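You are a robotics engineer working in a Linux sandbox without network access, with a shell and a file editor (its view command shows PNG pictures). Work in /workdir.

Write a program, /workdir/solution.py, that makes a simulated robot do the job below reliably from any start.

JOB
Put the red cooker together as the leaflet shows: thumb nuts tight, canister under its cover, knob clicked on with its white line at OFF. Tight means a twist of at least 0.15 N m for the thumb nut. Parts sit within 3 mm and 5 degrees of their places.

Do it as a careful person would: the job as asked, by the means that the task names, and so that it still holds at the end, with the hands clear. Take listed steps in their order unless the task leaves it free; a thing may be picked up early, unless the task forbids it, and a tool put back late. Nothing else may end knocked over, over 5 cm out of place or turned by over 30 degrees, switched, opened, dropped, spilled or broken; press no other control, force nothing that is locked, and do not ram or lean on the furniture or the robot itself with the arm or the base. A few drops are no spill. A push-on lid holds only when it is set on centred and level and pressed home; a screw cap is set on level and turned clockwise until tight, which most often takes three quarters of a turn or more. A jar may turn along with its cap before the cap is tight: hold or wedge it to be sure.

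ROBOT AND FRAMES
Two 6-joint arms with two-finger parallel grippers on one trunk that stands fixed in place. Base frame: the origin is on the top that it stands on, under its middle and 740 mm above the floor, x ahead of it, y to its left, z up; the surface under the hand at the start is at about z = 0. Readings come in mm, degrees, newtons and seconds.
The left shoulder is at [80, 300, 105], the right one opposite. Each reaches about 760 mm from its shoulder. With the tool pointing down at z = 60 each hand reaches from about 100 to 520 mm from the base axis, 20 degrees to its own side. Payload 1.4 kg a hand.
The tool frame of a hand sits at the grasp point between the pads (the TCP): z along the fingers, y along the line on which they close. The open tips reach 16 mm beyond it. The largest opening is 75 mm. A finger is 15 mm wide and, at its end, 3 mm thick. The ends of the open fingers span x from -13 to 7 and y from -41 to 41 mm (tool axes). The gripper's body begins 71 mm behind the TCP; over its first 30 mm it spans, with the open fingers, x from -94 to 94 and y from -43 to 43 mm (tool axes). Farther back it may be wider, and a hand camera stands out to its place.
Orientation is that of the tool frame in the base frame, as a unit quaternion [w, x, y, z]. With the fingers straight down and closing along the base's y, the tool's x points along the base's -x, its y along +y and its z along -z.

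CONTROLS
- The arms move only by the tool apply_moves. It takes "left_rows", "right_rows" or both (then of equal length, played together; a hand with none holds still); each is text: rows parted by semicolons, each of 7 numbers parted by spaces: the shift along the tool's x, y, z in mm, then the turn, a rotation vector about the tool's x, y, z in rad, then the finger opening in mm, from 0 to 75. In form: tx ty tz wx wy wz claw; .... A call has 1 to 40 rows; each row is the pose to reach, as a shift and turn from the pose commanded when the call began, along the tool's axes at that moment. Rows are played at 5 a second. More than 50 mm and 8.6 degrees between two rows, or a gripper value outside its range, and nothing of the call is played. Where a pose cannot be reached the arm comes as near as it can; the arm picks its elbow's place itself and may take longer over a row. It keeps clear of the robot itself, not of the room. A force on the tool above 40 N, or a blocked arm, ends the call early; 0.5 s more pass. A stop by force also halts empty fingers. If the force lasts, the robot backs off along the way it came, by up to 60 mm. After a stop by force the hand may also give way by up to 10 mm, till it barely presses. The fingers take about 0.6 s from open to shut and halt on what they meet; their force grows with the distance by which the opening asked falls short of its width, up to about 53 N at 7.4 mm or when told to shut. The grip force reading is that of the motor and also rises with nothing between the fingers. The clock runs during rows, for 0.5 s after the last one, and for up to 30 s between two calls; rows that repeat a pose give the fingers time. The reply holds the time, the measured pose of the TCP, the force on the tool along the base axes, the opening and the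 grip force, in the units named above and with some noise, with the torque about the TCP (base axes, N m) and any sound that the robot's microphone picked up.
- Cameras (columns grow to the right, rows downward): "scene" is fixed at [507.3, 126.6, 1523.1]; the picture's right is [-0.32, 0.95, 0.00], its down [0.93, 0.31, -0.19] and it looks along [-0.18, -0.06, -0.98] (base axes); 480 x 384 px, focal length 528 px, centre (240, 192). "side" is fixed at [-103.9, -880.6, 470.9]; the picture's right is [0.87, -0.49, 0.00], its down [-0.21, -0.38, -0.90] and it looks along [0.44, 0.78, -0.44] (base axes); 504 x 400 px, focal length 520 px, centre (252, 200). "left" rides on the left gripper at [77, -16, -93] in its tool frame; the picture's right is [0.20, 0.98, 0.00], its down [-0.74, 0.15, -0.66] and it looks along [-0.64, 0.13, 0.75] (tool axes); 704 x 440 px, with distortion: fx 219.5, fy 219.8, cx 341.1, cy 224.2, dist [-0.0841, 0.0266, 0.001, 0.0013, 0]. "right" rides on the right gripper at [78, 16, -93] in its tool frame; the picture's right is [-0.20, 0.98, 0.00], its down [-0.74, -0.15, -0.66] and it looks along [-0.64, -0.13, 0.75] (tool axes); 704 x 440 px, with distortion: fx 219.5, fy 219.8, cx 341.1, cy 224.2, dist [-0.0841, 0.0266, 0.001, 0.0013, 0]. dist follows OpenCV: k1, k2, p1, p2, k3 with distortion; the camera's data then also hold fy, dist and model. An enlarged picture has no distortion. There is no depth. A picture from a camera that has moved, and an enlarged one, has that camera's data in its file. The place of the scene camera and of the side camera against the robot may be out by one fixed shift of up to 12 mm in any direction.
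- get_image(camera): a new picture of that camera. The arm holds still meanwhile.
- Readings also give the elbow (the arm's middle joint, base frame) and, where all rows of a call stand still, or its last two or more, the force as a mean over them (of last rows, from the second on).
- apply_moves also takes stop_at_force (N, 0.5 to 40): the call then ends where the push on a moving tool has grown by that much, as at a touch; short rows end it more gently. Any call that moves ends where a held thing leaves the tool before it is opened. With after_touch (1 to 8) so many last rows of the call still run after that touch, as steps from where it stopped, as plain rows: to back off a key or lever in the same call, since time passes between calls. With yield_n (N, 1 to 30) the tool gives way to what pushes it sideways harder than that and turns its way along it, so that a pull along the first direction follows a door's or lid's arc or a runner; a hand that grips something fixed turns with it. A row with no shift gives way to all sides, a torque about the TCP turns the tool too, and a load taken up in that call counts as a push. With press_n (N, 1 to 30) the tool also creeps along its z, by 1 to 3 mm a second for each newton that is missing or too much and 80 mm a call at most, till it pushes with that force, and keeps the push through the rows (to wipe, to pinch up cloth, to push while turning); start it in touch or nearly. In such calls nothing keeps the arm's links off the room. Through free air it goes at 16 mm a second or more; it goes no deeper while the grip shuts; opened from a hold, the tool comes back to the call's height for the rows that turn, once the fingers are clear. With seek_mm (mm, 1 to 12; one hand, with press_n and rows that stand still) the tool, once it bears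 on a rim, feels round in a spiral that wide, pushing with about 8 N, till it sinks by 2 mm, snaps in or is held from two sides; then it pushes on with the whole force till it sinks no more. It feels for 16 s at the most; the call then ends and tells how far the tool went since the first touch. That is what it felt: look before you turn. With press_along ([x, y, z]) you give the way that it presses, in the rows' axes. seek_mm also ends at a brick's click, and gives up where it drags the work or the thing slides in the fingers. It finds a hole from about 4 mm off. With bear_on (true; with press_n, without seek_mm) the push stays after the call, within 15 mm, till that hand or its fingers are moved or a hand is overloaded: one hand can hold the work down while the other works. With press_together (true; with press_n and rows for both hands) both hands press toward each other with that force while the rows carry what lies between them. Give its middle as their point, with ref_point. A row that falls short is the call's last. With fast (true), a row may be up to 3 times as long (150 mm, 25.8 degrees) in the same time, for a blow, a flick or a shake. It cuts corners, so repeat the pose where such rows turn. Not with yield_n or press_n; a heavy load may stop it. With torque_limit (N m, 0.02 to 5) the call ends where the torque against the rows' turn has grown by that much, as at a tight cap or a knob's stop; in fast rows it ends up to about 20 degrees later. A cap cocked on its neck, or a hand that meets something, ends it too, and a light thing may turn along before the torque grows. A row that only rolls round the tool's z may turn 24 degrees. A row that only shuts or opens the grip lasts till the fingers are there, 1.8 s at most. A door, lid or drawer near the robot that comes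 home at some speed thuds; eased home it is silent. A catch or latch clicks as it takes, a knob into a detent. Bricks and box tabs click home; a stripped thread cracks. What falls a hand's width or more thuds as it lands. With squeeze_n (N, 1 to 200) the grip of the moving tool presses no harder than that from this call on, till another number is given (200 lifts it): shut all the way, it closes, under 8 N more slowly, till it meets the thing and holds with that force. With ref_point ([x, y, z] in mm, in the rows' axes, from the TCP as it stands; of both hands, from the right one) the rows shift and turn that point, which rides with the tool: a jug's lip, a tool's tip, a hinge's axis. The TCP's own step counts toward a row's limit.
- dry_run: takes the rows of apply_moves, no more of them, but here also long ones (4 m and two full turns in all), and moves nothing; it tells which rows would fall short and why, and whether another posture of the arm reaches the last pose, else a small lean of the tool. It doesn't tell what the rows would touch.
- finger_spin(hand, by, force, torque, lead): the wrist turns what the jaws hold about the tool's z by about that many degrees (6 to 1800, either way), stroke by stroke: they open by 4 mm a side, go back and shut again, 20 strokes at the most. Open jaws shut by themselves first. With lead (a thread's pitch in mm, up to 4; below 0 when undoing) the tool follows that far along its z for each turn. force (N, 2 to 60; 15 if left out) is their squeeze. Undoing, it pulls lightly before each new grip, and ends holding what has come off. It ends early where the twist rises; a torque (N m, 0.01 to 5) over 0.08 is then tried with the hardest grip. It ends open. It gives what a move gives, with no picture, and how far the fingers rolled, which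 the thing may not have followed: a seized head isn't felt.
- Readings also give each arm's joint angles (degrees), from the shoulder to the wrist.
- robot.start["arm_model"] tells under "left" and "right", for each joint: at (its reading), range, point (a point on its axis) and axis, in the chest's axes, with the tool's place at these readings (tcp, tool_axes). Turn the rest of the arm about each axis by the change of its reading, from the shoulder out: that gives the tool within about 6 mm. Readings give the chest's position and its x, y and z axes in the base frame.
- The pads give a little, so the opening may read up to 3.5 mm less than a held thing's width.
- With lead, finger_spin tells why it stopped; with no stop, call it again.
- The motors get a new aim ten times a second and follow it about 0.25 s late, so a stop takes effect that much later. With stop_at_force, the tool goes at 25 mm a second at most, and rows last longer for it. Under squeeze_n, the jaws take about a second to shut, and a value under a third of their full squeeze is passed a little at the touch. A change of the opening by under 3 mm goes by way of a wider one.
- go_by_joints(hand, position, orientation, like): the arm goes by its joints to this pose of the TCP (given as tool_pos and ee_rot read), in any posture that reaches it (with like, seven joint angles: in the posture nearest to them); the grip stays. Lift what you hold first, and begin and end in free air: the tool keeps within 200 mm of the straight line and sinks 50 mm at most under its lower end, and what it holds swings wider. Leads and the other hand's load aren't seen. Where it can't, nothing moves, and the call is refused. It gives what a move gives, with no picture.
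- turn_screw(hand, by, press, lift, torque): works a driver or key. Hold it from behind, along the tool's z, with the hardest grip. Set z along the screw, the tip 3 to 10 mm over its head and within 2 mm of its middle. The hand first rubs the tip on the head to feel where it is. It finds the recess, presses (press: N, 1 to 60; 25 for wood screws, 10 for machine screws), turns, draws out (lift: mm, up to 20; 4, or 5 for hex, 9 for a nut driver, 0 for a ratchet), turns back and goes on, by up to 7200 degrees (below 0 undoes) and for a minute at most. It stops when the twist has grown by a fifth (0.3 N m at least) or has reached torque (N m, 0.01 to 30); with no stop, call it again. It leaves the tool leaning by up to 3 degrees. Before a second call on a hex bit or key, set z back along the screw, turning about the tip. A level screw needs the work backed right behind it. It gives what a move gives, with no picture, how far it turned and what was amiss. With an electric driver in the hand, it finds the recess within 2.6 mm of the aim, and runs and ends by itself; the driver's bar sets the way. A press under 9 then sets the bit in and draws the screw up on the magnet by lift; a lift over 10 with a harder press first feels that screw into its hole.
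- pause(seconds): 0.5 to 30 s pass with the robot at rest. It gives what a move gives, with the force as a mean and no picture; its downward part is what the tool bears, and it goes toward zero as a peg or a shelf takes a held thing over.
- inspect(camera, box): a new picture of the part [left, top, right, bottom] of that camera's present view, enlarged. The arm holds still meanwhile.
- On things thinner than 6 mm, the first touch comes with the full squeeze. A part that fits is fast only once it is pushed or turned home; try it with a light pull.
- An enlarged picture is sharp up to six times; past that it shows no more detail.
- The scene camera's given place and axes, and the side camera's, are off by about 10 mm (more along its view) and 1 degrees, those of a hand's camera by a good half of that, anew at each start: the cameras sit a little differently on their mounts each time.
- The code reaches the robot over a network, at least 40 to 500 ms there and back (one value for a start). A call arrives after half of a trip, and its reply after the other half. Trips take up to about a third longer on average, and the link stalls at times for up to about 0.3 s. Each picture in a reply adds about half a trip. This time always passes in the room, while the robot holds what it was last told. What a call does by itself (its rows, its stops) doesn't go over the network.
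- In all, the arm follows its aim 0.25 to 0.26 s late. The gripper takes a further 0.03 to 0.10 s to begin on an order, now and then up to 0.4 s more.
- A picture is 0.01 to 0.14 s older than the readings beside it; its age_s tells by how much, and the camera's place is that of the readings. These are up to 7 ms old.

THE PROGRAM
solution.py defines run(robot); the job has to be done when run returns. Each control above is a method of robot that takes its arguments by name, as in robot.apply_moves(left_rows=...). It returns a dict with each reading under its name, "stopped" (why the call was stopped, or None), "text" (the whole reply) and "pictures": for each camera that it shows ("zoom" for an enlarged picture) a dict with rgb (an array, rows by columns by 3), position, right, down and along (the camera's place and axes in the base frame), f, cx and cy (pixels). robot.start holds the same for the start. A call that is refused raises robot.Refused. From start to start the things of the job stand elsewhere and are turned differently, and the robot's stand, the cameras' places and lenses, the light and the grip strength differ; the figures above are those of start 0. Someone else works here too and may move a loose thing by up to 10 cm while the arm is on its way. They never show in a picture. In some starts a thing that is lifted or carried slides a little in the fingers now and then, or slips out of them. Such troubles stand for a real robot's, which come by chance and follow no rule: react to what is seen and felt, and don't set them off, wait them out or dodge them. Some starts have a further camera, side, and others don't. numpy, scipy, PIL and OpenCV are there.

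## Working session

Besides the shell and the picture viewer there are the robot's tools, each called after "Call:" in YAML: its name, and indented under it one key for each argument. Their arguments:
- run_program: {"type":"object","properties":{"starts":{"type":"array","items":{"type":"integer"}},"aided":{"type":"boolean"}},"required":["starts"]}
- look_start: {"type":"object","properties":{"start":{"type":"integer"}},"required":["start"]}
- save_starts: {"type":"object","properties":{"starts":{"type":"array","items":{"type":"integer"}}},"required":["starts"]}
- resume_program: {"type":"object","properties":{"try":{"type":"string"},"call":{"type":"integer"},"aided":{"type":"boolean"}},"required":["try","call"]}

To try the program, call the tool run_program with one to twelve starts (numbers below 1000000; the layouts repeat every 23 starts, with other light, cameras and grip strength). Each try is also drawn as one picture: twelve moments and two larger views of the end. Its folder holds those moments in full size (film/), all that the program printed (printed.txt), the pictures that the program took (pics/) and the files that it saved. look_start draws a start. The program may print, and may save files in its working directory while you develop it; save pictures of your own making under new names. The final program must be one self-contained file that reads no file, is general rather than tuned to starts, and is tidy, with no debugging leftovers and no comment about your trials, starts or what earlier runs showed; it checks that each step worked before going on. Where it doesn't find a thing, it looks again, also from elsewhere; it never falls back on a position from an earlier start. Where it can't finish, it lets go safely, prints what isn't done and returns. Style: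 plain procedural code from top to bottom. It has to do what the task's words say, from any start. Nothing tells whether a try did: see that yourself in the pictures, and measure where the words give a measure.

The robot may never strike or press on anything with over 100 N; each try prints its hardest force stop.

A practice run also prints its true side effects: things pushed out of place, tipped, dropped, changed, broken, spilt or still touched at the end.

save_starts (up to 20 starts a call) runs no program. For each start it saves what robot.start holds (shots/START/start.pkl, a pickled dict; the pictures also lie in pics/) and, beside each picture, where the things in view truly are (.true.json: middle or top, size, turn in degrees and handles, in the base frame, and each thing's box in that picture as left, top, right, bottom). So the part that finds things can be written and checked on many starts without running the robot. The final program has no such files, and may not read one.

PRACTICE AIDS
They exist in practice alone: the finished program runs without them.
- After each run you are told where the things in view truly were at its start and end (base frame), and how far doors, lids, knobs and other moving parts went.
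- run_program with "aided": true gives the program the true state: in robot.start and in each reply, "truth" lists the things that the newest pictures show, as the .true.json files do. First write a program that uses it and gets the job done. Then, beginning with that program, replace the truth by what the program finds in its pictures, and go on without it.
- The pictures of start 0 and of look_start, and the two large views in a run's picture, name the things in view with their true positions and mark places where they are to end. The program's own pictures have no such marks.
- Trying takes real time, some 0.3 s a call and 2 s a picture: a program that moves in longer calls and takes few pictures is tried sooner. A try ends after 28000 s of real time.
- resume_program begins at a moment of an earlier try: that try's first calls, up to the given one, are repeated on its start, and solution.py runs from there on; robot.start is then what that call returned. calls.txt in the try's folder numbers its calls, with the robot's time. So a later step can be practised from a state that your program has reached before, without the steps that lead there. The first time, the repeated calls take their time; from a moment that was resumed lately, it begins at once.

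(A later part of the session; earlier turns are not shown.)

```bash
cd /workdir && cat src/j_job.py
```

```text
# ---------------------------------------------------------------- close looks

TILTS = [turn(2, a) @ turn(0, 16) @ turn(2, -a) for a in range(0, 360, 60)]


def level(T, kind):
    """The pose set upright about the part's middle."""
    return shift(*carry(T, kind.middle)) @ turn(2, yaw_of(T)) @ shift(*-kind.middle)


def unrolled(T):
    """A canister's pose, rolled about its axis until its z points up as far as it can."""
    return T @ turn(1, np.degrees(np.arctan2(T[2, 0], T[2, 2])))


def viewpoint(arm, kind, T, grip, height):
    """Joint angles from which to look at a part: over its grip, but aside where it would show edge-on."""
    return hover(arm, T @ grip @ shift(y=-40 * arm.side * on_edge(kind, T) * abs(grip[1, 1])), height)


def look_at(arm, thing, reach):
    """Find a thing's pose with a hand's camera, within reach mm of where it is thought to be."""
    kind, centre = thing.kind, shift(*thing.kind.middle)
    if thing.place is not None or (reach > 6 and over_cooker(thing.T[:3, 3])):
        look_at_cooker(arm, shift(*carry(inv(cell.cooker.T), thing.T[:3, 3])), min(reach, 10), thing)
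    if thing.place is not None:
        return
    view = snap(arm, carry(thing.T, kind.corners), reach + 4)
    swings, trust = [EYE], stiffness(reach, 8)
    if reach > 6:
        swings += [shift(z=7), shift(z=-7), *[D for D in TILTS if not on_edge(kind, thing.T)]]
        swings += [turn(2, a) for a in (-8, -3, 3, 8) if kind.period != ROUND]
        swings += [D @ turn(2, 180) for D in swings if kind.period == 360]
    if on_edge(kind, thing.T):
        trust = stiffness(reach, (2, 2, 8)) if reach > 6 else stiffness(2, 1)
    guesses = [thing.T @ centre @ D @ inv(centre) for D in swings]
    m, behind = showing(kind, thing.T), [t for t in (cell.cooker, *mounted()) if t is not thing]
    fit = sight(view, m, guesses, reach, trust, behind, keep=len(guesses) // 3 + 2)
    if kind is CANISTER:
        fit.T = unrolled(fit.T)
    if tilt_of(fit.T) < 25 and not on_edge(kind, thing.T):
        upright = sight(view, m, [level(fit.T, kind)], 2, stiffness(5, (0.7, 0.7, 5)), behind, keep=1)
        fit = upright if upright.score > fit.score - 0.05 else fit
    if fit.score < (0.38 if reach > 6 else 0.3):
        forget(thing)
        raise Setback(f'the {kind.name} is not where it was')
    thing.T = by_holes(view, fit.T, behind) if kind is PAN and reach > 6 else fit.T


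def holds(arm):
    return max(arm.width - 5, 1.2) < finger_gap(arm) < arm.width + 3


def look_in_hand(arm, also=np.zeros((0, 3))):
    """Find how the held thing lies in the fingers. Gives the picture, which also takes in the further points.

    The farther it would have slid or swung, the more clearly the picture has to say so.
    """
    kind, pads, behind = arm.held.kind, tool(arm) @ shift(z=9.5), [cell.cooker, *mounted()]
    if not holds(arm):
        raise Setback(f'the {kind.name} is not in the fingers')
    was, pinched = tool(arm) @ arm.steady_grip, tool(arm) @ arm.first_grip
    view = snap(arm, np.r_[carry(was, kind.corners), also], 10)
    depth = 16 - carry(arm.first_grip, kind.corners)[:, 2].min()
    sunk = [shift(z=-drop) @ pinched for drop in np.arange(0, np.clip(depth - 1, 1, 21), 5)]
    swung = [pads @ turn(1, a) @ inv(pads) @ was for a in (0, -5, 5, -12, 12)]
    kept = sight(view, kind.shape, [was], 1, stiffness(0.6, 0.5), behind, keep=0)

    def credit(fit):
        mm, degrees = norm(carry(fit.T, kind.middle) - carry(was, kind.middle)), angle_of(inv(was) @ fit.T)
        doubt = 0.04 + min(mm / 150, 0.08) + min(degrees / 40, 0.2)
        return fit.score if fit is kept else fit.score * min(fit.length / (0.9 * kept.length + 1), 1) - doubt

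    fit = max(kept, sight(view, kind.shape, [was] + sunk, 8, stiffness(3, 1.5), behind),
              sight(view, kind.shape, swung, 8, stiffness(3, 4), behind), key=credit)
    if fit.score < (0.15 if kind.paint == 'black' else 0.25):
        arm.grip = arm.steady_grip = arm.first_grip
        raise Setback(f'the {kind.name} does not lie in the fingers as it should')
    arm.grip = inv(tool(arm)) @ (was @ unrolled(inv(was) @ fit.T) if kind is CANISTER else fit.T)
    if fit is not kept:
        arm.steady_grip = arm.grip
    return view


def in_pan(points):
    return abs(points[..., :2]).max(-1) < 106


def look_at_cooker(arm, seat, reach, screen):
    """Find the cooker's pose as this arm has it in its present posture, past the thing that screens the seat."""
    m = assembly()
    broad = screen.kind is PAN or screen.kind is COVER
    if not broad:
        m = portion(m, lambda points: in_pan(points) == in_pan(seat[:3, 3]))
    view = snap(arm, carry(cell.cooker.T, m.points), 5)
    depth = 1.5 if broad else reach / 2
    guesses = [cell.cooker.T @ seat @ shift(z=h) for h in (0, -depth, depth)]
    fit = sight(view, moved(m, inv(seat)), guesses, reach, stiffness((reach, reach, depth), (0.5, 0.5, 1)), [screen])
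    if 0 < fit.score < 0.25:
        raise Setback('the cooker is not where it was')
    set_cooker(fit.T @ inv(seat))


def look_at_seat(arm, seat, reach):
    """Find the held thing and the cooker, and then, close up, the very feature that is to take the thing."""
    thing, kind = arm.held, arm.held.kind
    look_at_cooker(arm, seat, reach, thing)
    view = look_in_hand(arm, carry(cell.cooker.T @ seat, kind.corners))
    if kind.radius < 50:
        guide = next(t for t in (cell.cooker, *mounted()) if t.kind is kind.guide)
        m = moved(guide.kind.shape, inv(cell.cooker.T @ seat) @ guide.T)
        m = portion(m, lambda points: norm(points[:, :2]) < kind.radius)
        fit = sight(view, m, [cell.cooker.T @ seat], 1, stiffness((1.2, 1.2, 0.05), 0.02),
                    [t for t in (thing, *mounted()) if t is not guide], keep=0)
        set_cooker(fit.T @ inv(seat))


def off_seat(kind, T, seat):
    """How far a part at pose T is from its seat: sideways, upward at its highest corner, and in degrees."""
    D = inv(cell.cooker.T @ seat) @ T
    twist = 0 if kind.period == ROUND else wrap(yaw_of(D), kind.period)
    D = unrolled(D) if kind is CANISTER else D
    return np.array([norm((carry(D, kind.middle) - kind.middle)[:2]), (carry(D, kind.corners) - kind.corners)[:, 2].max(),
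                     np.hypot(twist, tilt_of(D))])


def entered(kind, T, seat):
    """Whether a part at pose T has gone into its seat, or as far onto its peg as it goes freely."""
    return (off_seat(kind, T, seat) < [5, 0.45 * kind.proud + 0.55 * kind.entry, 6]).all()


def sits(arm, thing, seat):
    """Whether a hand's camera shows the thing in its seat."""
    kind = thing.kind
    thing.T = cell.cooker.T @ seat
    look_at_cooker(arm, seat, 5, thing)
    thing.T = cell.cooker.T @ seat
    view = snap(arm, carry(thing.T, kind.corners), 12)
    m, behind = showing(kind, thing.T), [cell.cooker, *mounted()]
    home = sight(view, m, [thing.T], 1, stiffness(1, 0.5), behind, keep=0)
    astray = sight(view, m, [thing.T @ shift(z=h) for h in (0, kind.entry / 2, kind.entry)], 6, stiffness(5, 6), behind)
    fit = astray if astray.score * min(astray.length / (home.length + 1), 1) > home.score + 0.1 else home
    thing.T = fit.T
    limits = [3 + kind.radius / 100, min(0.6 * kind.entry, 2 + kind.radius / 20), 4]
    return fit.score > 0.25 and (off_seat(kind, thing.T, seat) < limits).all()


# ---------------------------------------------------------------- picking up and putting down

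def sink(arm, goal, step, push, steer=False):
    """Lower the tool onto a pose in steps, until it is there or bears on something and lags by push mm. Gives the height left."""
    height = left = tool(arm)[2, 3] - goal[2, 3]
    bears = False
    while left > 0.6 and left - height < (push if bears else 3 * push):
        height = height - 2 if left - height > 2 else max(height - step, min(height - 2, 0))
        miss = glide(arm, shift(z=height) @ goal, 4)
        bears, left = left - height + miss[2] < 0.6 or push_on(arm) > 9, height - miss[2]
        if steer and miss[2] > -2:
            make_up(arm, miss * [0.7, 0.7, 0])
    return left


def rise(arm, height):
    """Go straight up, as far as the joints allow."""
    start = tool(arm)
    follow(arm, [above(arm, start, h) for h in np.linspace(0, height, int(height / 5) + 2)[1:]], 10)


def grasp(plan):
    arm, thing, kind = plan.arm, plan.thing, plan.thing.kind
    depth = carry(thing.T, kind.corners)[:, 2].max() - carry(thing.T @ plan.grip, [0, 0, 16])[2]
    near = above(arm, thing.T @ plan.grip, min(depth, 20) + 8)
    if on_edge(kind, thing.T):
        travel(arm, near)
    settle(arm, pose_at(arm, near))
    look_at(arm, thing, 5)
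    if sink(arm, thing.T @ plan.grip, 8, 4, steer=True) > 5:
        raise Setback(f'the fingers do not get round the {kind.name}')
    arm.width = plan.width
    set_gap(arm, 0, squeeze_n=200)
    if not holds(arm):
        raise Setback(f'the fingers missed the {kind.name}')
    grip = inv(tool(arm)) @ thing.T
    pinch = grip @ plan.grip
    squared = shift(pinch[0, 3], 0, pinch[2, 3]) @ swing(pinch[:3, 1], EYE[1, :3]) @ shift(*-pinch[:3, 3]) @ grip
    arm.grip = arm.steady_grip = arm.first_grip = squared
    arm.held, thing.place = thing, None


def lift(arm):
    rise(arm, lift_of(arm.held.kind, arm.held.T) + 15)
    look_in_hand(arm)


def best_spin(plan):
    """Which of the ways to set the held thing at the plan's end suits the hand best."""
    arm = plan.arm
    for grip in inv(arm.grip), plan.grip:
        cost, end = put_costs(arm, plan.thing, plan.end, plan.seated, (plan.tipped @ grip)[None], np.array([arm.width]))
        if cost[0] < np.inf:
            return inv(plan.end) @ end[0]
    raise Setback(f'there is no room to put the {plan.thing.kind.name} down')


def let_go(arm):
    thing = arm.held
    thing.T = tool(arm) @ arm.grip
    set_gap(arm, arm.width + thing.kind.play)
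    arm.held = None


def set_down(plan, by_sight=True):
    arm = plan.arm
    end = plan.end @ best_spin(plan) @ plan.tipped
    travel(arm, hover(arm, end @ inv(arm.grip), 34))
    if by_sight:
        look_in_hand(arm)
    goal = end @ inv(arm.grip)
    settle(arm, shift(z=16) @ goal)
    sink(arm, shift(z=-12) @ goal, 4, 3.5)
    let_go(arm)
    rise(arm, 40)


# ---------------------------------------------------------------- fitting a part

TIGHT = 0.24
NUDGES = np.array([(0, 0), (0, 0), (-1, 0), (0, 1), (0, -1), (1, 0), (-1, 1), (-1, -1), (1, 1), (1, -1), (-2, 0), (2, 0), (0, 2), (0, -2)])


def engage(arm, seat):
    """Lower the held thing into its seat. Where it stays on the rim, lift it and try again a little aside."""
    thing, kind = arm.held, arm.held.kind

    def goal(height, nudge=(0, 0)):
        return cell.cooker.T @ seat @ shift(*nudge, height) @ inv(arm.grip)

    if kind is PAN:
        inward = unit((cell.cooker.T - goal(0))[:2, 3])
        travel(arm, hover(arm, shift(*55 * inward) @ goal(0), 50))
    else:
        travel(arm, hover(arm, goal(0), kind.peek + 16))
    look_at_seat(arm, seat, 10)
    for nudge in NUDGES * kind.slop:
        settle(arm, pose_at(arm, above(arm, goal(0), kind.peek)))
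        look_at_seat(arm, seat, 3)
        swoop(arm, goal(kind.entry + 2.5, nudge), 0.45 if kind.radius < 50 else 0.7)
        sink(arm, goal(kind.proud - 2, nudge), 6, 3.5)
        unloaded = cell.cooker.T
        look_at_cooker(arm, seat, 4, thing)
        look_in_hand(arm)
        if entered(kind, tool(arm) @ arm.grip, seat):
            return
        set_cooker(unloaded)
        rise(arm, kind.peek - 4)
    raise Setback(f'the {kind.name} does not go into its place')


def twist_on(arm):
    """The torque with which the work holds against a clockwise turn."""
    return cell.reply[arm.name + '_moment'][2]


def stroke_range(arm, nut, seat, grip):
    """The angles about the stud, from the first to the last, through which the hand can turn a nut."""
    packed = obstacles(without=[nut])

    def fits(a):
        T = cell.cooker.T @ seat @ turn(2, a) @ grip
        return strain(arm, T, 8) + crowding(arm, T, 26 + NUT.play, packed) < 7

    first = last = 0
    for _ in range(10):
        last -= 15 * (first - last < 150 and fits(last - 15))
        first += 15 * (first - last < 150 and fits(first + 15))
    return first, min(last, first - 30)


def screw(arm, seat, grip):
    """Run the held nut down its stud, stroke by stroke with a light grip, and tighten it with a hard one."""
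    nut, upright = arm.held, cell.cooker.T @ seat
    first, last = stroke_range(arm, nut, seat, grip)
    centres = {a: (tool(arm) @ arm.grip)[:3, 3] for a in (first, last)}

    def pose(a):
        centre = centres[last] + (centres[first] - centres[last]) * (a - last) / (first - last)
        return shift(*centre - upright[:3, 3]) @ upright @ turn(2, a)

    def sweep(a, b, gap, wait, hold=grip, **options):
        arm.gap = gap
        way = [pose(c) @ hold for c in [a] * wait + list(np.linspace(a, b, int(abs(b - a) / 15.1) + 2)[1:]) + [b]]
        if not follow(arm, joints_at(arm, np.array(way)), 60, fast=True, **options):
            raise Setback(f'the {arm.name} arm was held up')
        return way[-1][:3, 3] - tool(arm)[:3, 3]

    def find_centre(a):
        nut.T = pose(a)
        look_at(arm, nut, 6)
        centres[a] = middle_of(nut) - NUT.middle

    nut.T, arm.held = tool(arm) @ arm.grip, None
    sweep(0, last, 0, 0, inv(arm.grip), squeeze_n=18)
    idle, wide = [0.08], arm.width + NUT.play
    for stroke in range(int(360 * (NUT.proud + 3) / (first - last)) + 4):
        if stroke % 4 == 0:
            set_gap(arm, wide)
            find_centre(last)
        miss = sweep(last, first, wide, 3)
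        make_up(arm, 0.8 * miss)
        if stroke % 4 == 0:
            find_centre(first)
        if stroke % 4 == 0 or norm(miss) > 2:
            sweep(first, first, wide, 0)
        sweep(first, first - 2.5, 0, 3, squeeze_n=200)
        a, twists = first - 2.5, [twist_on(arm) - np.median(idle)]
        while 0.08 < twists[-1] < TIGHT and len(twists) < 14:
            sweep(a, a - 1.2, 0, 0)
            a -= 1.2
            twists.append(twist_on(arm) - np.median(idle))
        if twists[-1] >= TIGHT or (len(twists) == 14 and np.median(twists[7:]) > 0.18):
            set_gap(arm, wide)
            return
        idle.append(min(twist_on(arm), 0.16))
        sweep(a, last, 0, 0, squeeze_n=18)
    raise Setback('the thumb nut does not come tight')


def click_on(arm):
    """Press the held knob down its spindle until it snaps in, and let go of it."""
    start, arm.held.T, arm.held = tool(arm), tool(arm) @ arm.grip, None
    for depth in range(3, 19, 3):
        glide(arm, shift(z=-depth) @ start, 3)
        if 'snap' in cell.reply['text'] or push_on(arm) > 22:
            break
    glide(arm, tool(arm))
    set_gap(arm, arm.width + KNOB.play)


def insert(plan):
    """Fit the held thing, let go of it and see that it sits as it should."""
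    arm, thing, kind = plan.arm, plan.thing, plan.thing.kind
    if plan.begun and kind.proud:
        seat = min(plan.seat @ kind.spins, key=lambda T: angle_of(inv(cell.cooker.T @ T) @ thing.T))
    else:
        lift(arm)
        seat = plan.seat @ best_spin(plan)
        engage(arm, seat)
    if kind is NUT:
        screw(arm, seat, plan.grip)
    elif kind is KNOB:
        click_on(arm)
    else:
        let_go(arm)
    rise(arm, 45 if kind is CANISTER else 28)
    thing.T = cell.cooker.T @ seat
    if kind is PRONG:
        travel(arm, viewpoint(arm, kind, thing.T, plan.grip, 45))
    if not sits(arm, thing, seat):
        raise Setback(f'the {kind.name} does not sit in its place')
    thing.place = seat


def move_part(kind, seats):
    """Take one part to its seat, or to a better place on the way there."""
    set_cooker(shift(*cell.cooker.T[:2, 3]) @ turn(2, yaw_of(cell.cooker.T)))
    if not loose(kind):
        raise Setback(f'no {kind.name} is to be seen')
    for cell.berth in 3, -1, -5:
        plan = plan_step(kind, seats)
        if plan.cost < np.inf:
            break
    else:
        raise Setback(f'no hand can bring the {kind.name} to its place')
    arm, thing = plan.arm, plan.thing
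    thing.T = plan.start
    park(other(arm))
    arm.gap = wide_gap(kind, thing.T, plan.width)
    travel(arm, viewpoint(arm, kind, thing.T, plan.grip, 55))
    look_at(arm, thing, 20)
    plan.begun = plan.seated and entered(kind, thing.T, plan.seat)
    if plan.begun and not kind.proud and sits(arm, thing, plan.seat):
        thing.place = plan.seat
    elif thing.place is not None or (norm((thing.T - plan.start)[:3, 3]) < 12 and angle_of(inv(thing.T) @ plan.start) < 8):
        grasp(plan)
        if plan.seated:
            insert(plan)
        else:
            lift(arm)
            set_down(plan)


def stow(arm):
    """Set down what a hand still holds: where it came from, on the free spot that suits it best, or else just below."""
    thing, kind, grips = arm.held, arm.held.kind, inv(arm.grip)[None]
    spots = [T for rest in kind.rests for T in free_spots(thing, rest)]
    spots = [thing.T] * (kind is not PRONG) + sorted(spots, key=lambda T: grip_costs(arm, kind, T, grips, 15)[0][0])[:20]
    costs = [put_costs(arm, thing, T, False, grips, np.array([arm.width]))[0][0] + 3 * (T is not thing.T) for T in spots]
    if min(costs, default=np.inf) < np.inf:
        set_down(Record(arm=arm, thing=thing, end=spots[np.argmin(costs)], tipped=EYE, grip=grips[0], seated=False), False)
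    else:
        sink(arm, shift(z=-tool(arm)[2, 3]) @ tool(arm), 6, 3.5)
        let_go(arm)
        rise(arm, 40)


def clear_hands():
    """Empty both hands and lift them clear."""
    ask('pause', seconds=1)
    for arm in cell.arms:
        if arm.held and not holds(arm):
            forget(arm.held)
            arm.held = None
        if arm.held:
            rise(arm, 30)
            stow(arm)
        elif tool(arm)[2, 2] < -0.3:
            set_gap(arm, max(arm.gap, finger_gap(arm) + 8))
            rise(arm, 40)


def do_step(kind, seats):
    """Fill the seats. After a setback, clear the hands and look round anew."""
    upset = False
    for _ in range(5 * len(seats) + 6):
        try:
            if upset:
                clear_hands()
            if upset or missing(kind):
                survey([kind])
            upset = False
            move_part(kind, seats)
        except Setback as setback:
            print(f'Setback: {setback}.')
            upset = True
            for arm in cell.arms:
                arm.failures.append(tool(arm))
        if all(holder_of(kind, seat) for seat in seats):
            return True
    return False


def wake(robot):
    cell.robot, cell.lenses = robot, robot.start['pictures']
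    cell.arms = [make_arm('left', 1), make_arm('right', -1)]
    cell.things, cell.fixtures, cell.cooker, cell.berth = [], [], None, 3
    cell.bare = np.zeros(PLAN.shape[:2], bool)
    cell.scene = cell.given_scene = make_view(cell.lenses['scene']).T
    take_readings(robot.start)
    for arm in cell.arms:
        arm.mount = arm.seen_mount = arm.given_mount = inv(read_pose(robot.start, arm)) @ make_view(cell.lenses[arm.name]).T
        start_afresh(arm)


def get_ready():
    """Find the cooker and the parts, and calibrate the cameras and arms against the cooker."""
    find_cooker()
    for arm in cell.arms:
        park(arm)
    view = snap(None, carry(cell.cooker.T, COOKER.corners), 30)
    sightings = [(view, sight(view, COOKER.shape, [cell.cooker.T], 8, stiffness(25, 1.5)))]
    for arm in cell.arms[::-1]:
        park(other(arm))
        sightings = calibrate(arm, sightings)
    survey(PARTS, closely=False)
    cell.fixtures = [hulls_at(solid(rect(-8, 32, -7, 7), -8, 16), t.T)[0] for t in loose(PRONG) if on_edge(PRONG, t.T)]
    cell.fixtures += [hulls_at(solid(rect(-28, 28, -55, 55), -37, -12), t.T)[0] for t in loose(CANISTER)]


def run(robot):
    wake(robot)
    todo = list(STEPS)
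    try:
        get_ready()
        while todo and do_step(*todo[0]):
            todo.pop(0)
        if todo:
            clear_hands()
        for arm in cell.arms:
            park(arm)
    except Setback as setback:
        print(f'Stopped: {setback}.')
    print('Not fitted: ' + ', '.join(kind.name for kind, _ in todo) + '.' if todo else 'The cooker is put together.')
```

Call:
run_program:
  starts: [55,60,46,48,51,53,54,58,63,65,67,47]
  aided: true

```text
start 55: the program ran to its end; ended at 654 s after 287 calls; force stops 0; side effects: none; picture: runs/026_start55/film.png
truly, at the start (base frame, mm): red cooker middle [364.0, -77.0, 42.0], turned -88.0 degrees; drip pan middle [450.0, 286.0, 19.0], turned -97.0 degrees; burner base middle [217.0, 333.0, 21.0], turned -174.0 degrees; flame ring middle [197.0, 164.0, 14.0], turned -1.0 degrees; burner cap middle [132.0, -31.0, 8.0], turned -17.0 degrees; pot prong middle [272.0, -287.0, 34.0], turned 180.0 degrees; pot prong middle [272.0, -334.0, 34.0], turned 180.0 degrees; pot prong middle [272.0, -381.0, 34.0], turned 180.0 degrees; pot prong middle [272.0, -428.0, 34.0], turned 180.0 degrees; blue gas canister middle [440.0, -299.0, 37.0], turned -90.0 degrees; canister cover middle [440.0, -402.0, 21.0], turned -90.0 degrees; thumb nut middle [513.0, -561.0, 9.0], turned 138.0 degrees; thumb nut middle [691.0, -371.0, 9.0], turned 84.0 degrees; control knob middle [318.0, -523.0, 20.0], turned -109.0 degrees; grey draining board middle [368.0, 247.0, 4.0], turned -87.0 degrees; slotted draining board middle [375.0, -387.0, 13.0], turned -90.0 degrees
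truly, at the end (base frame, mm): red cooker middle [364.0, -78.0, 42.0], turned -88.0 degrees; drip pan middle [363.0, -32.0, 71.0], turned -88.0 degrees; burner base middle [217.0, 333.0, 21.0], turned -174.0 degrees; flame ring middle [197.0, 164.0, 14.0], turned -1.0 degrees; burner cap middle [132.0, -31.0, 8.0], turned -17.0 degrees; pot prong middle [272.0, -287.0, 34.0], turned 180.0 degrees; pot prong middle [272.0, -334.0, 34.0], turned 180.0 degrees; pot prong middle [272.0, -381.0, 34.0], turned 180.0 degrees; pot prong middle [272.0, -428.0, 34.0], turned 180.0 degrees; blue gas canister middle [440.0, -299.0, 37.0], turned -90.0 degrees; canister cover middle [440.0, -402.0, 21.0], turned -90.0 degrees; thumb nut middle [426.0, -92.0, 72.0], turned -143.0 degrees; thumb nut middle [691.0, -371.0, 9.0], turned 84.0 degrees; control knob middle [318.0, -523.0, 20.0], turned -109.0 degrees; grey draining board middle [368.0, 247.0, 4.0], turned -87.0 degrees; slotted draining board middle [375.0, -387.0, 13.0], turned -90.0 degrees

start 60: the program ran to its end; ended at 1859 s after 849 calls; force stops 0; side effects: none; picture: runs/026_start60/film.png
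truly, at the start (base frame, mm): red cooker middle [360.0, 27.0, 42.0], turned -91.0 degrees; drip pan middle [413.0, 469.0, 19.0], turned 93.0 degrees; burner base middle [209.0, 449.0, 21.0], turned 110.0 degrees; flame ring middle [33.0, 166.0, 7.0], turned -14.0 degrees; burner cap middle [249.0, 300.0, 16.0], turned 81.0 degrees; pot prong middle [262.0, -188.0, 34.0], turned 178.0 degrees; pot prong middle [260.0, -235.0, 34.0], turned 178.0 degrees; pot prong middle [258.0, -282.0, 34.0], turned 178.0 degrees; pot prong middle [257.0, -328.0, 34.0], turned 178.0 degrees; blue gas canister middle [429.0, -206.0, 37.0], turned -92.0 degrees; canister cover middle [425.0, -309.0, 21.0], turned -92.0 degrees; thumb nut middle [409.0, -491.0, 9.0], turned 41.0 degrees; thumb nut middle [460.0, -495.0, 9.0], turned -170.0 degrees; control knob middle [273.0, -508.0, 13.0], turned -52.0 degrees; slotted draining board middle [361.0, -291.0, 13.0], turned -92.0 degrees; grey draining board middle [375.0, 353.0, 4.0], turned -90.0 degrees
truly, at the end (base frame, mm): red cooker middle [359.0, 27.0, 42.0], turned -91.0 degrees; drip pan middle [361.0, 73.0, 71.0], turned -91.0 degrees; burner base middle [360.0, 74.0, 76.0], turned 37.0 degrees; flame ring middle [361.0, 74.0, 88.0], turned -16.0 degrees; burner cap middle [361.0, 75.0, 97.0], turned 19.0 degrees; pot prong middle [361.0, 139.0, 89.0], turned 89.0 degrees; pot prong middle [294.0, 74.0, 89.0], turned 179.0 degrees; pot prong middle [360.0, 7.0, 89.0], turned -91.0 degrees; pot prong middle [427.0, 73.0, 89.0], turned -1.0 degrees; blue gas canister middle [388.0, -86.0, 41.0], turned -91.0 degrees; canister cover middle [390.0, -85.0, 79.0], turned 89.0 degrees; thumb nut middle [421.0, 11.0, 72.0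], turned 123.0 degrees; thumb nut middle [299.0, 136.0, 72.0], turned -91.0 degrees; control knob middle [265.0, -84.0, 86.0], turned -91.0 degrees; grey draining board middle [375.0, 353.0, 4.0], turned -90.0 degrees; slotted draining board middle [361.0, -291.0, 13.0], turned -92.0 degrees

start 46: the program ran to its end; ended at 1698 s after 914 calls; force stops 0; side effects: none; picture: runs/026_start46/film.png
truly, at the start (base frame, mm): red cooker middle [385.0, 38.0, 42.0], turned -92.0 degrees; drip pan middle [420.0, 350.0, 19.0], turned -87.0 degrees; burner base middle [298.0, 531.0, 13.0], turned -132.0 degrees; flame ring middle [177.0, 445.0, 12.0], turned 180.0 degrees; burner cap middle [154.0, 210.0, 8.0], turned 160.0 degrees; pot prong middle [272.0, -187.0, 34.0], turned 180.0 degrees; pot prong middle [272.0, -234.0, 34.0], turned 180.0 degrees; pot prong middle [272.0, -281.0, 34.0], turned 180.0 degrees; pot prong middle [272.0, -328.0, 34.0], turned 180.0 degrees; blue gas canister middle [440.0, -199.0, 37.0], turned -90.0 degrees; canister cover middle [440.0, -302.0, 21.0], turned -90.0 degrees; thumb nut middle [231.0, -501.0, 9.0], turned 105.0 degrees; thumb nut middle [349.0, -496.0, 9.0], turned -52.0 degrees; control knob middle [209.0, -395.0, 21.0], turned 8.0 degrees; slotted draining board middle [375.0, -287.0, 13.0], turned -90.0 degrees; grey draining board middle [368.0, 349.0, 4.0], turned -89.0 degrees
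truly, at the end (base frame, mm): red cooker middle [381.0, 37.0, 42.0], turned -92.0 degrees; drip pan middle [382.0, 84.0, 71.0], turned 88.0 degrees; burner base middle [382.0, 84.0, 76.0], turned -151.0 degrees; flame ring middle [382.0, 85.0, 88.0], turned -12.0 degrees; burner cap middle [383.0, 85.0, 97.0], turned -116.0 degrees; pot prong middle [384.0, 150.0, 89.0], turned 88.0 degrees; pot prong middle [316.0, 86.0, 89.0], turned 178.0 degrees; pot prong middle [380.0, 18.0, 89.0], turned -92.0 degrees; pot prong middle [448.0, 82.0, 89.0], turned -2.0 degrees; blue gas canister middle [410.0, -76.0, 41.0], turned -92.0 degrees; canister cover middle [408.0, -77.0, 79.0], turned 88.0 degrees; thumb nut middle [322.0, 147.0, 72.0], turned -168.0 degrees; thumb nut middle [443.0, 20.0, 72.0], turned 11.0 degrees; control knob middle [285.0, -73.0, 86.0], turned -92.0 degrees; grey draining board middle [368.0, 349.0, 4.0], turned -89.0 degrees; slotted draining board middle [375.0, -287.0, 13.0], turned -90.0 degrees

start 48: the program ran to its end; ended at 1661 s after 883 calls; force stops 0; side effects: none; picture: runs/026_start48/film.png
truly, at the start (base frame, mm): red cooker middle [343.0, 21.0, 42.0], turned -89.0 degrees; drip pan middle [391.0, 436.0, 19.0], turned -96.0 degrees; burner base middle [90.0, 478.0, 13.0], turned 94.0 degrees; flame ring middle [120.0, 132.0, 7.0], turned -85.0 degrees; burner cap middle [435.0, 254.0, 16.0], turned -172.0 degrees; pot prong middle [222.0, -187.0, 34.0], turned 180.0 degrees; pot prong middle [222.0, -234.0, 34.0], turned 180.0 degrees; pot prong middle [222.0, -281.0, 34.0], turned 180.0 degrees; pot prong middle [222.0, -328.0, 34.0], turned 180.0 degrees; blue gas canister middle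 [390.0, -199.0, 37.0], turned -90.0 degrees; canister cover middle [481.0, -313.0, 21.0], turned 77.0 degrees; thumb nut middle [323.0, -344.0, 17.0], turned 87.0 degrees; thumb nut middle [515.0, -429.0, 13.0], turned -121.0 degrees; control knob middle [331.0, -478.0, 13.0], turned -127.0 degrees; slotted draining board middle [325.0, -287.0, 13.0], turned -90.0 degrees; grey draining board middle [325.0, 353.0, 4.0], turned -90.0 degrees
truly, at the end (base frame, mm): red cooker middle [342.0, 21.0, 42.0], turned -89.0 degrees; drip pan middle [342.0, 69.0, 71.0], turned 91.0 degrees; flame ring middle [342.0, 70.0, 88.0], turned -7.0 degrees; burner cap middle [342.0, 71.0, 97.0], turned 100.0 degrees; pot prong middle [275.0, 68.0, 89.0], turned -179.0 degrees; pot prong middle [340.0, 136.0, 89.0], turned 90.0 degrees; pot prong middle [343.0, 3.0, 89.0], turned -90.0 degrees; pot prong middle [408.0, 71.0, 89.0], turned 0.0 degrees; blue gas canister middle [376.0, -90.0, 41.0], turned -89.0 degrees; canister cover middle [375.0, -90.0, 79.0], turned -89.0 degrees; thumb nut middle [405.0, 8.0, 72.0], turned 141.0 degrees; thumb nut middle [278.0, 129.0, 72.0], turned -57.0 degrees; control knob middle [252.0, -92.0, 86.0], turned -89.0 degrees; grey draining board middle [325.0, 353.0, 4.0], turned -90.0 degrees; slotted draining board middle [325.0, -287.0, 13.0], turned -90.0 degrees

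start 51: the program ran to its end; ended at 1881 s after 873 calls; force stops 1, the hardest at 42 N; side effects: none; picture: runs/026_start51/film.png
truly, at the start (base frame, mm): red cooker middle [359.0, 21.0, 42.0], turned 7.0 degrees; drip pan middle [450.0, 447.0, 19.0], turned -4.0 degrees; burner base middle [271.0, 490.0, 19.0], turned -165.0 degrees; flame ring middle [466.0, 262.0, 15.0], turned -51.0 degrees; burner cap middle [227.0, 394.0, 16.0], turned 178.0 degrees; pot prong middle [262.0, -172.0, 34.0], turned 178.0 degrees; pot prong middle [260.0, -219.0, 34.0], turned 178.0 degrees; pot prong middle [258.0, -266.0, 34.0], turned 178.0 degrees; pot prong middle [256.0, -313.0, 34.0], turned 178.0 degrees; blue gas canister middle [429.0, -191.0, 37.0], turned -92.0 degrees; canister cover middle [425.0, -294.0, 21.0], turned -92.0 degrees; thumb nut middle [348.0, -485.0, 9.0], turned -57.0 degrees; thumb nut middle [531.0, -463.0, 9.0], turned -67.0 degrees; control knob middle [253.0, -442.0, 13.0], turned 109.0 degrees; slotted draining board middle [361.0, -276.0, 13.0], turned -92.0 degrees; grey draining board middle [375.0, 353.0, 4.0], turned -90.0 degrees
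truly, at the end (base frame, mm): red cooker middle [359.0, 20.0, 42.0], turned 7.0 degrees; drip pan middle [311.0, 16.0, 71.0], turned 7.0 degrees; burner base middle [312.0, 15.0, 76.0], turned 100.0 degrees; flame ring middle [312.0, 15.0, 88.0], turned -96.0 degrees; burner cap middle [312.0, 14.0, 97.0], turned 81.0 degrees; pot prong middle [304.0, 82.0, 89.0], turned 97.0 degrees; pot prong middle [246.0, 8.0, 89.0], turned -173.0 degrees; pot prong middle [320.0, -50.0, 89.0], turned -83.0 degrees; pot prong middle [377.0, 24.0, 89.0], turned 7.0 degrees; blue gas canister middle [467.0, 60.0, 41.0], turned 7.0 degrees; canister cover middle [466.0, 65.0, 79.0], turned 7.0 degrees; thumb nut middle [258.0, -54.0, 72.0], turned 37.0 degrees; thumb nut middle [366.0, 84.0, 72.0], turned -8.0 degrees; control knob middle [481.0, -58.0, 86.0], turned 7.0 degrees; grey draining board middle [375.0, 353.0, 4.0], turned -90.0 degrees; slotted draining board middle [361.0, -277.0, 13.0], turned -92.0 degrees

start 53: the program ran to its end; ended at 1514 s after 674 calls; force stops 0; side effects: none; picture: runs/026_start53/film.png
truly, at the start (base frame, mm): red cooker middle [397.0, 226.0, 42.0], turned -92.0 degrees; drip pan middle [442.0, 627.0, 19.0], turned 6.0 degrees; burner base middle [124.0, 684.0, 13.0], turned 83.0 degrees; flame ring middle [73.0, 547.0, 7.0], turned -121.0 degrees; burner cap middle [178.0, 295.0, 8.0], turned 165.0 degrees; pot prong middle [250.0, 14.0, 34.0], turned 178.0 degrees; pot prong middle [248.0, -33.0, 34.0], turned 178.0 degrees; pot prong middle [247.0, -80.0, 34.0], turned 178.0 degrees; pot prong middle [246.0, -127.0, 34.0], turned 178.0 degrees; blue gas canister middle [417.0, -3.0, 37.0],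 turned -92.0 degrees; canister cover middle [456.0, -104.0, 21.0], turned 84.0 degrees; thumb nut middle [405.0, -197.0, 17.0], turned 42.0 degrees; thumb nut middle [431.0, -311.0, 9.0], turned -66.0 degrees; control knob middle [234.0, -229.0, 18.0], turned 65.0 degrees; cooker leaflet middle [643.0, 256.0, 133.0], turned -90.0 degrees; slotted draining board middle [350.0, -89.0, 13.0], turned -92.0 degrees
truly, at the end (base frame, mm): red cooker middle [389.0, 226.0, 42.0], turned -89.0 degrees; drip pan middle [388.0, 273.0, 71.0], turned -89.0 degrees; burner base middle [388.0, 274.0, 76.0], turned 109.0 degrees; flame ring middle [388.0, 274.0, 88.0], turned 156.0 degrees; burner cap middle [178.0, 295.0, 8.0], turned 165.0 degrees; pot prong middle [250.0, 14.0, 34.0], turned 178.0 degrees; pot prong middle [248.0, -33.0, 34.0], turned 178.0 degrees; pot prong middle [247.0, -80.0, 34.0], turned 178.0 degrees; pot prong middle [245.0, -127.0, 34.0], turned 178.0 degrees; blue gas canister middle [417.0, -3.0, 37.0], turned -92.0 degrees; canister cover middle [456.0, -104.0, 21.0], turned 84.0 degrees; thumb nut middle [326.0, 335.0, 72.0], turned 104.0 degrees; thumb nut middle [451.0, 212.0, 72.0], turned 92.0 degrees; control knob middle [234.0, -229.0, 18.0], turned 65.0 degrees; grey draining board middle [354.0, 543.0, 4.0], turned -89.0 degrees; green t-shirt middle [564.0, -585.0, 35.0], its own corners (two of the hem, then the upper outer ends) [[483.0, -580.0, 2.0], [559.0, -562.0, 1.0], [580.0, -683.0, 1.0], [503.0, -512.0, 3.0]], the middle of its top edge [656.0, -638.0, 2.0], 17% lying open

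start 54: the program ran to its end; ended at 1377 s after 746 calls; force stops 0; side effects: none; picture: runs/026_start54/film.png
truly, at the start (base frame, mm): red cooker middle [345.0, 33.0, 42.0], turned 18.0 degrees; drip pan middle [455.0, 415.0, 19.0], turned 35.0 degrees; burner base middle [255.0, 441.0, 21.0], turned -90.0 degrees; flame ring middle [253.0, 327.0, 15.0], turned -111.0 degrees; burner cap middle [108.0, 452.0, 8.0], turned -137.0 degrees; pot prong middle [272.0, -187.0, 34.0], turned 180.0 degrees; pot prong middle [272.0, -234.0, 34.0], turned 180.0 degrees; pot prong middle [272.0, -281.0, 34.0], turned 180.0 degrees; pot prong middle [272.0, -328.0, 34.0], turned 180.0 degrees; blue gas canister middle [440.0, -199.0, 37.0], turned -90.0 degrees; canister cover middle [440.0, -302.0, 21.0], turned -90.0 degrees; thumb nut middle [296.0, -449.0, 9.0], turned 99.0 degrees; thumb nut middle [592.0, -354.0, 9.0], turned 87.0 degrees; control knob middle [196.0, -398.0, 19.0], turned 75.0 degrees; grey draining board middle [375.0, 353.0, 4.0], turned -90.0 degrees; slotted draining board middle [375.0, -287.0, 13.0], turned -90.0 degrees
truly, at the end (base frame, mm): red cooker middle [344.0, 33.0, 42.0], turned 18.0 degrees; drip pan middle [299.0, 19.0, 71.0], turned 18.0 degrees; burner base middle [299.0, 19.0, 76.0], turned 177.0 degrees; flame ring middle [299.0, 19.0, 88.0], turned 161.0 degrees; burner cap middle [299.0, 19.0, 97.0], turned 51.0 degrees; pot prong middle [278.0, 82.0, 89.0], turned 108.0 degrees; pot prong middle [236.0, -2.0, 89.0], turned -162.0 degrees; pot prong middle [319.0, -44.0, 89.0], turned -71.0 degrees; pot prong middle [362.0, 40.0, 89.0], turned 18.0 degrees; blue gas canister middle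 [441.0, 96.0, 41.0], turned 18.0 degrees; canister cover middle [441.0, 97.0, 79.0], turned -162.0 degrees; thumb nut middle [259.0, -60.0, 72.0], turned -177.0 degrees; thumb nut middle [339.0, 97.0, 72.0], turned 137.0 degrees; control knob middle [479.0, -21.0, 86.0], turned 18.0 degrees; grey draining board middle [375.0, 353.0, 4.0], turned -90.0 degrees; slotted draining board middle [375.0, -287.0, 13.0], turned -90.0 degrees

start 58: the program ran to its end; ended at 1892 s after 1132 calls; force stops 0; side effects: none; picture: runs/026_start58/film.png
truly, at the start (base frame, mm): red cooker middle [388.0, 26.0, 42.0], turned -90.0 degrees; drip pan middle [442.0, 438.0, 19.0], turned -90.0 degrees; burner base middle [160.0, 204.0, 13.0], turned -173.0 degrees; flame ring middle [198.0, 449.0, 15.0], turned -39.0 degrees; burner cap middle [194.0, 65.0, 8.0], turned -27.0 degrees; pot prong middle [272.0, -187.0, 34.0], turned 180.0 degrees; pot prong middle [272.0, -234.0, 34.0], turned 180.0 degrees; pot prong middle [272.0, -281.0, 34.0], turned 180.0 degrees; pot prong middle [272.0, -328.0, 34.0], turned 180.0 degrees; blue gas canister middle [440.0, -199.0, 37.0], turned -90.0 degrees; canister cover middle [440.0, -302.0, 21.0], turned -90.0 degrees; thumb nut middle [405.0, -461.0, 9.0], turned -90.0 degrees; thumb nut middle [491.0, -434.0, 13.0], turned -2.0 degrees; control knob middle [349.0, -389.0, 21.0], turned 65.0 degrees; slotted draining board middle [375.0, -287.0, 13.0], turned -90.0 degrees; grey draining board middle [340.0, 362.0, 4.0], turned -92.0 degrees
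truly, at the end (base frame, mm): red cooker middle [387.0, 27.0, 42.0], turned -90.0 degrees; drip pan middle [387.0, 74.0, 71.0], turned -90.0 degrees; burner base middle [387.0, 74.0, 76.0], turned 143.0 degrees; flame ring middle [387.0, 74.0, 88.0], turned -132.0 degrees; burner cap middle [388.0, 74.0, 97.0], turned 57.0 degrees; pot prong middle [321.0, 75.0, 89.0], turned 180.0 degrees; pot prong middle [387.0, 140.0, 89.0], turned 89.0 degrees; pot prong middle [453.0, 74.0, 89.0], turned -1.0 degrees; pot prong middle [387.0, 8.0, 89.0], turned -90.0 degrees; blue gas canister middle [419.0, -85.0, 41.0], turned -90.0 degrees; canister cover middle [417.0, -86.0, 79.0], turned 90.0 degrees; thumb nut middle [449.0, 11.0, 72.0], turned -22.0 degrees; thumb nut middle [326.0, 136.0, 72.0], turned 141.0 degrees; control knob middle [294.0, -85.0, 86.0], turned -90.0 degrees; grey draining board middle [340.0, 362.0, 4.0], turned -92.0 degrees; slotted draining board middle [375.0, -287.0, 13.0], turned -90.0 degrees

start 63: the program ran to its end; ended at 1684 s after 839 calls; force stops 0; side effects: none; picture: runs/026_start63/film.png
truly, at the start (base frame, mm): red cooker middle [401.0, 27.0, 42.0], turned -94.0 degrees; drip pan middle [498.0, 408.0, 19.0], turned 89.0 degrees; burner base middle [244.0, 249.0, 21.0], turned 25.0 degrees; flame ring middle [193.0, 438.0, 14.0], turned -118.0 degrees; burner cap middle [172.0, 38.0, 8.0], turned -108.0 degrees; pot prong middle [272.0, -187.0, 34.0], turned 180.0 degrees; pot prong middle [272.0, -234.0, 34.0], turned 180.0 degrees; pot prong middle [272.0, -281.0, 34.0], turned 180.0 degrees; pot prong middle [272.0, -328.0, 34.0], turned 180.0 degrees; blue gas canister middle [440.0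, -199.0, 37.0], turned -90.0 degrees; canister cover middle [440.0, -302.0, 21.0], turned -90.0 degrees; thumb nut middle [410.0, -436.0, 13.0], turned -2.0 degrees; thumb nut middle [639.0, -365.0, 9.0], turned 142.0 degrees; control knob middle [225.0, -424.0, 19.0], turned 174.0 degrees; slotted draining board middle [375.0, -287.0, 13.0], turned -90.0 degrees; grey draining board middle [366.0, 354.0, 4.0], turned -92.0 degrees
truly, at the end (base frame, mm): red cooker middle [424.0, 43.0, 42.0], turned -86.0 degrees; drip pan middle [419.0, 91.0, 71.0], turned 94.0 degrees; burner base middle [420.0, 91.0, 76.0], turned -75.0 degrees; flame ring middle [420.0, 92.0, 88.0], turned 77.0 degrees; burner cap middle [419.0, 92.0, 97.0], turned -72.0 degrees; pot prong middle [414.0, 157.0, 89.0], turned 94.0 degrees; pot prong middle [353.0, 86.0, 89.0], turned -176.0 degrees; pot prong middle [424.0, 25.0, 89.0], turned -85.0 degrees; pot prong middle [485.0, 96.0, 89.0], turned 3.0 degrees; blue gas canister middle [461.0, -66.0, 41.0], turned -86.0 degrees; canister cover middle [462.0, -66.0, 79.0], turned 94.0 degrees; thumb nut middle [354.0, 147.0, 72.0], turned 114.0 degrees; thumb nut middle [487.0, 33.0, 72.0], turned -169.0 degrees; control knob middle [339.0, -75.0, 86.0], turned -85.0 degrees; grey draining board middle [366.0, 354.0, 4.0], turned -92.0 degrees; slotted draining board middle [375.0, -287.0, 13.0], turned -90.0 degrees

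start 65: the program ran to its end; ended at 1843 s after 1031 calls; force stops 0; side effects: none; picture: runs/026_start65/film.png
truly, at the start (base frame, mm): red cooker middle [406.0, 126.0, 42.0], turned -92.0 degrees; drip pan middle [446.0, 497.0, 19.0], turned 173.0 degrees; burner base middle [274.0, 619.0, 13.0], turned 46.0 degrees; flame ring middle [197.0, 411.0, 13.0], turned 117.0 degrees; burner cap middle [173.0, 305.0, 8.0], turned 93.0 degrees; pot prong middle [272.0, -87.0, 34.0], turned 180.0 degrees; pot prong middle [272.0, -134.0, 34.0], turned 180.0 degrees; pot prong middle [272.0, -181.0, 34.0], turned -180.0 degrees; pot prong middle [272.0, -228.0, 34.0], turned -180.0 degrees; blue gas canister middle [440.0, -99.0, 37.0], turned -90.0 degrees; canister cover middle [440.0, -202.0, 21.0], turned -90.0 degrees; thumb nut middle [349.0, -391.0, 9.0], turned 46.0 degrees; thumb nut middle [484.0, -326.0, 10.0], turned -179.0 degrees; control knob middle [277.0, -327.0, 18.0], turned 13.0 degrees; slotted draining board middle [375.0, -187.0, 13.0], turned -90.0 degrees; grey draining board middle [375.0, 453.0, 4.0], turned -90.0 degrees
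truly, at the end (base frame, mm): red cooker middle [406.0, 126.0, 42.0], turned -91.0 degrees; drip pan middle [408.0, 172.0, 71.0], turned 89.0 degrees; burner base middle [407.0, 174.0, 76.0], turned 50.0 degrees; flame ring middle [407.0, 174.0, 88.0], turned 104.0 degrees; burner cap middle [408.0, 173.0, 97.0], turned 142.0 degrees; pot prong middle [410.0, 238.0, 89.0], turned 88.0 degrees; pot prong middle [475.0, 171.0, 89.0], turned -2.0 degrees; pot prong middle [407.0, 106.0, 89.0], turned -92.0 degrees; pot prong middle [342.0, 174.0, 89.0], turned 178.0 degrees; blue gas canister middle [435.0, 14.0, 41.0], turned -91.0 degrees; canister cover middle [435.0, 13.0, 79.0], turned -92.0 degrees; thumb nut middle [468.0, 110.0, 72.0], turned 168.0 degrees; thumb nut middle [347.0, 237.0, 72.0], turned -178.0 degrees; control knob middle [310.0, 17.0, 86.0], turned -92.0 degrees; grey draining board middle [375.0, 453.0, 4.0], turned -90.0 degrees; slotted draining board middle [375.0, -186.0, 13.0], turned -90.0 degrees

start 67: the program ran to its end; ended at 1591 s after 900 calls; force stops 0; side effects: none; picture: runs/026_start67/film.png
truly, at the start (base frame, mm): red cooker middle [374.0, 146.0, 42.0], turned -89.0 degrees; drip pan middle [427.0, 453.0, 19.0], turned -88.0 degrees; burner base middle [133.0, 629.0, 13.0], turned -58.0 degrees; flame ring middle [135.0, 453.0, 7.0], turned 36.0 degrees; burner cap middle [255.0, 541.0, 16.0], turned -62.0 degrees; pot prong middle [272.0, -87.0, 34.0], turned 180.0 degrees; pot prong middle [272.0, -134.0, 34.0], turned 180.0 degrees; pot prong middle [272.0, -181.0, 34.0], turned 180.0 degrees; pot prong middle [272.0, -228.0, 34.0], turned 180.0 degrees; blue gas canister middle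 [440.0, -99.0, 37.0], turned -90.0 degrees; canister cover middle [440.0, -202.0, 21.0], turned -90.0 degrees; thumb nut middle [411.0, -364.0, 9.0], turned 171.0 degrees; thumb nut middle [511.0, -299.0, 17.0], turned 86.0 degrees; control knob middle [279.0, -303.0, 21.0], turned -22.0 degrees; slotted draining board middle [375.0, -187.0, 13.0], turned -90.0 degrees; grey draining board middle [375.0, 453.0, 4.0], turned -90.0 degrees
truly, at the end (base frame, mm): red cooker middle [373.0, 145.0, 42.0], turned -89.0 degrees; drip pan middle [371.0, 191.0, 71.0], turned -89.0 degrees; burner base middle [372.0, 193.0, 76.0], turned 33.0 degrees; flame ring middle [371.0, 193.0, 88.0], turned -69.0 degrees; burner cap middle [371.0, 193.0, 97.0], turned -131.0 degrees; pot prong middle [370.0, 258.0, 89.0], turned 90.0 degrees; pot prong middle [438.0, 193.0, 89.0], turned 1.0 degrees; pot prong middle [372.0, 125.0, 89.0], turned -89.0 degrees; pot prong middle [305.0, 191.0, 89.0], turned -180.0 degrees; blue gas canister middle [406.0, 34.0, 41.0], turned -89.0 degrees; canister cover middle [404.0, 33.0, 79.0], turned -90.0 degrees; thumb nut middle [309.0, 254.0, 72.0], turned -50.0 degrees; thumb nut middle [435.0, 131.0, 72.0], turned 140.0 degrees; control knob middle [281.0, 32.0, 86.0], turned -89.0 degrees; grey draining board middle [375.0, 453.0, 4.0], turned -90.0 degrees; slotted draining board middle [375.0, -187.0, 13.0], turned -90.0 degrees

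start 47: the program ran to its end; ended at 1871 s after 1027 calls; force stops 1, the hardest at 47 N; side effects: none; picture: runs/026_start47/film.png
truly, at the start (base frame, mm): red cooker middle [395.0, 238.0, 42.0], turned -90.0 degrees; drip pan middle [494.0, 626.0, 19.0], turned -11.0 degrees; burner base middle [117.0, 446.0, 13.0], turned 100.0 degrees; flame ring middle [144.0, 574.0, 7.0], turned -97.0 degrees; burner cap middle [322.0, 640.0, 16.0], turned 104.0 degrees; pot prong middle [272.0, 13.0, 34.0], turned 180.0 degrees; pot prong middle [272.0, -34.0, 34.0], turned 180.0 degrees; pot prong middle [272.0, -81.0, 34.0], turned 180.0 degrees; pot prong middle [272.0, -128.0, 34.0], turned 180.0 degrees; blue gas canister middle [440.0, 1.0, 37.0], turned -90.0 degrees; canister cover middle [440.0, -102.0, 21.0], turned -90.0 degrees; thumb nut middle [387.0, -266.0, 9.0], turned 84.0 degrees; thumb nut middle [414.0, -311.0, 9.0], turned -90.0 degrees; control knob middle [126.0, -185.0, 13.0], turned -180.0 degrees; slotted draining board middle [375.0, -87.0, 13.0], turned -90.0 degrees; cooker leaflet middle [650.0, 233.0, 133.0], turned -90.0 degrees
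truly, at the end (base frame, mm): red cooker middle [396.0, 238.0, 42.0], turned -90.0 degrees; drip pan middle [395.0, 285.0, 71.0], turned -90.0 degrees; burner base middle [395.0, 285.0, 76.0], turned 20.0 degrees; flame ring middle [394.0, 285.0, 88.0], turned -176.0 degrees; burner cap middle [394.0, 285.0, 97.0], turned 47.0 degrees; pot prong middle [395.0, 351.0, 89.0], turned 90.0 degrees; pot prong middle [461.0, 285.0, 89.0], turned 0.0 degrees; pot prong middle [329.0, 285.0, 89.0], turned -180.0 degrees; pot prong middle [395.0, 219.0, 89.0], turned -90.0 degrees; blue gas canister middle [428.0, 126.0, 41.0], turned -90.0 degrees; canister cover middle [428.0, 125.0, 79.0], turned -90.0 degrees; thumb nut middle [458.0, 223.0, 72.0], turned -131.0 degrees; thumb nut middle [333.0, 347.0, 72.0], turned 19.0 degrees; control knob middle [303.0, 126.0, 86.0], turned -90.0 degrees; grey draining board middle [375.0, 553.0, 4.0], turned -90.0 degrees; green t-shirt middle [564.0, -585.0, 35.0], its own corners (two of the hem, then the upper outer ends) [[483.0, -580.0, 2.0], [559.0, -562.0, 1.0], [580.0, -683.0, 1.0], [503.0, -512.0, 3.0]], the middle of its top edge [656.0, -638.0, 2.0], 17% lying open
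```

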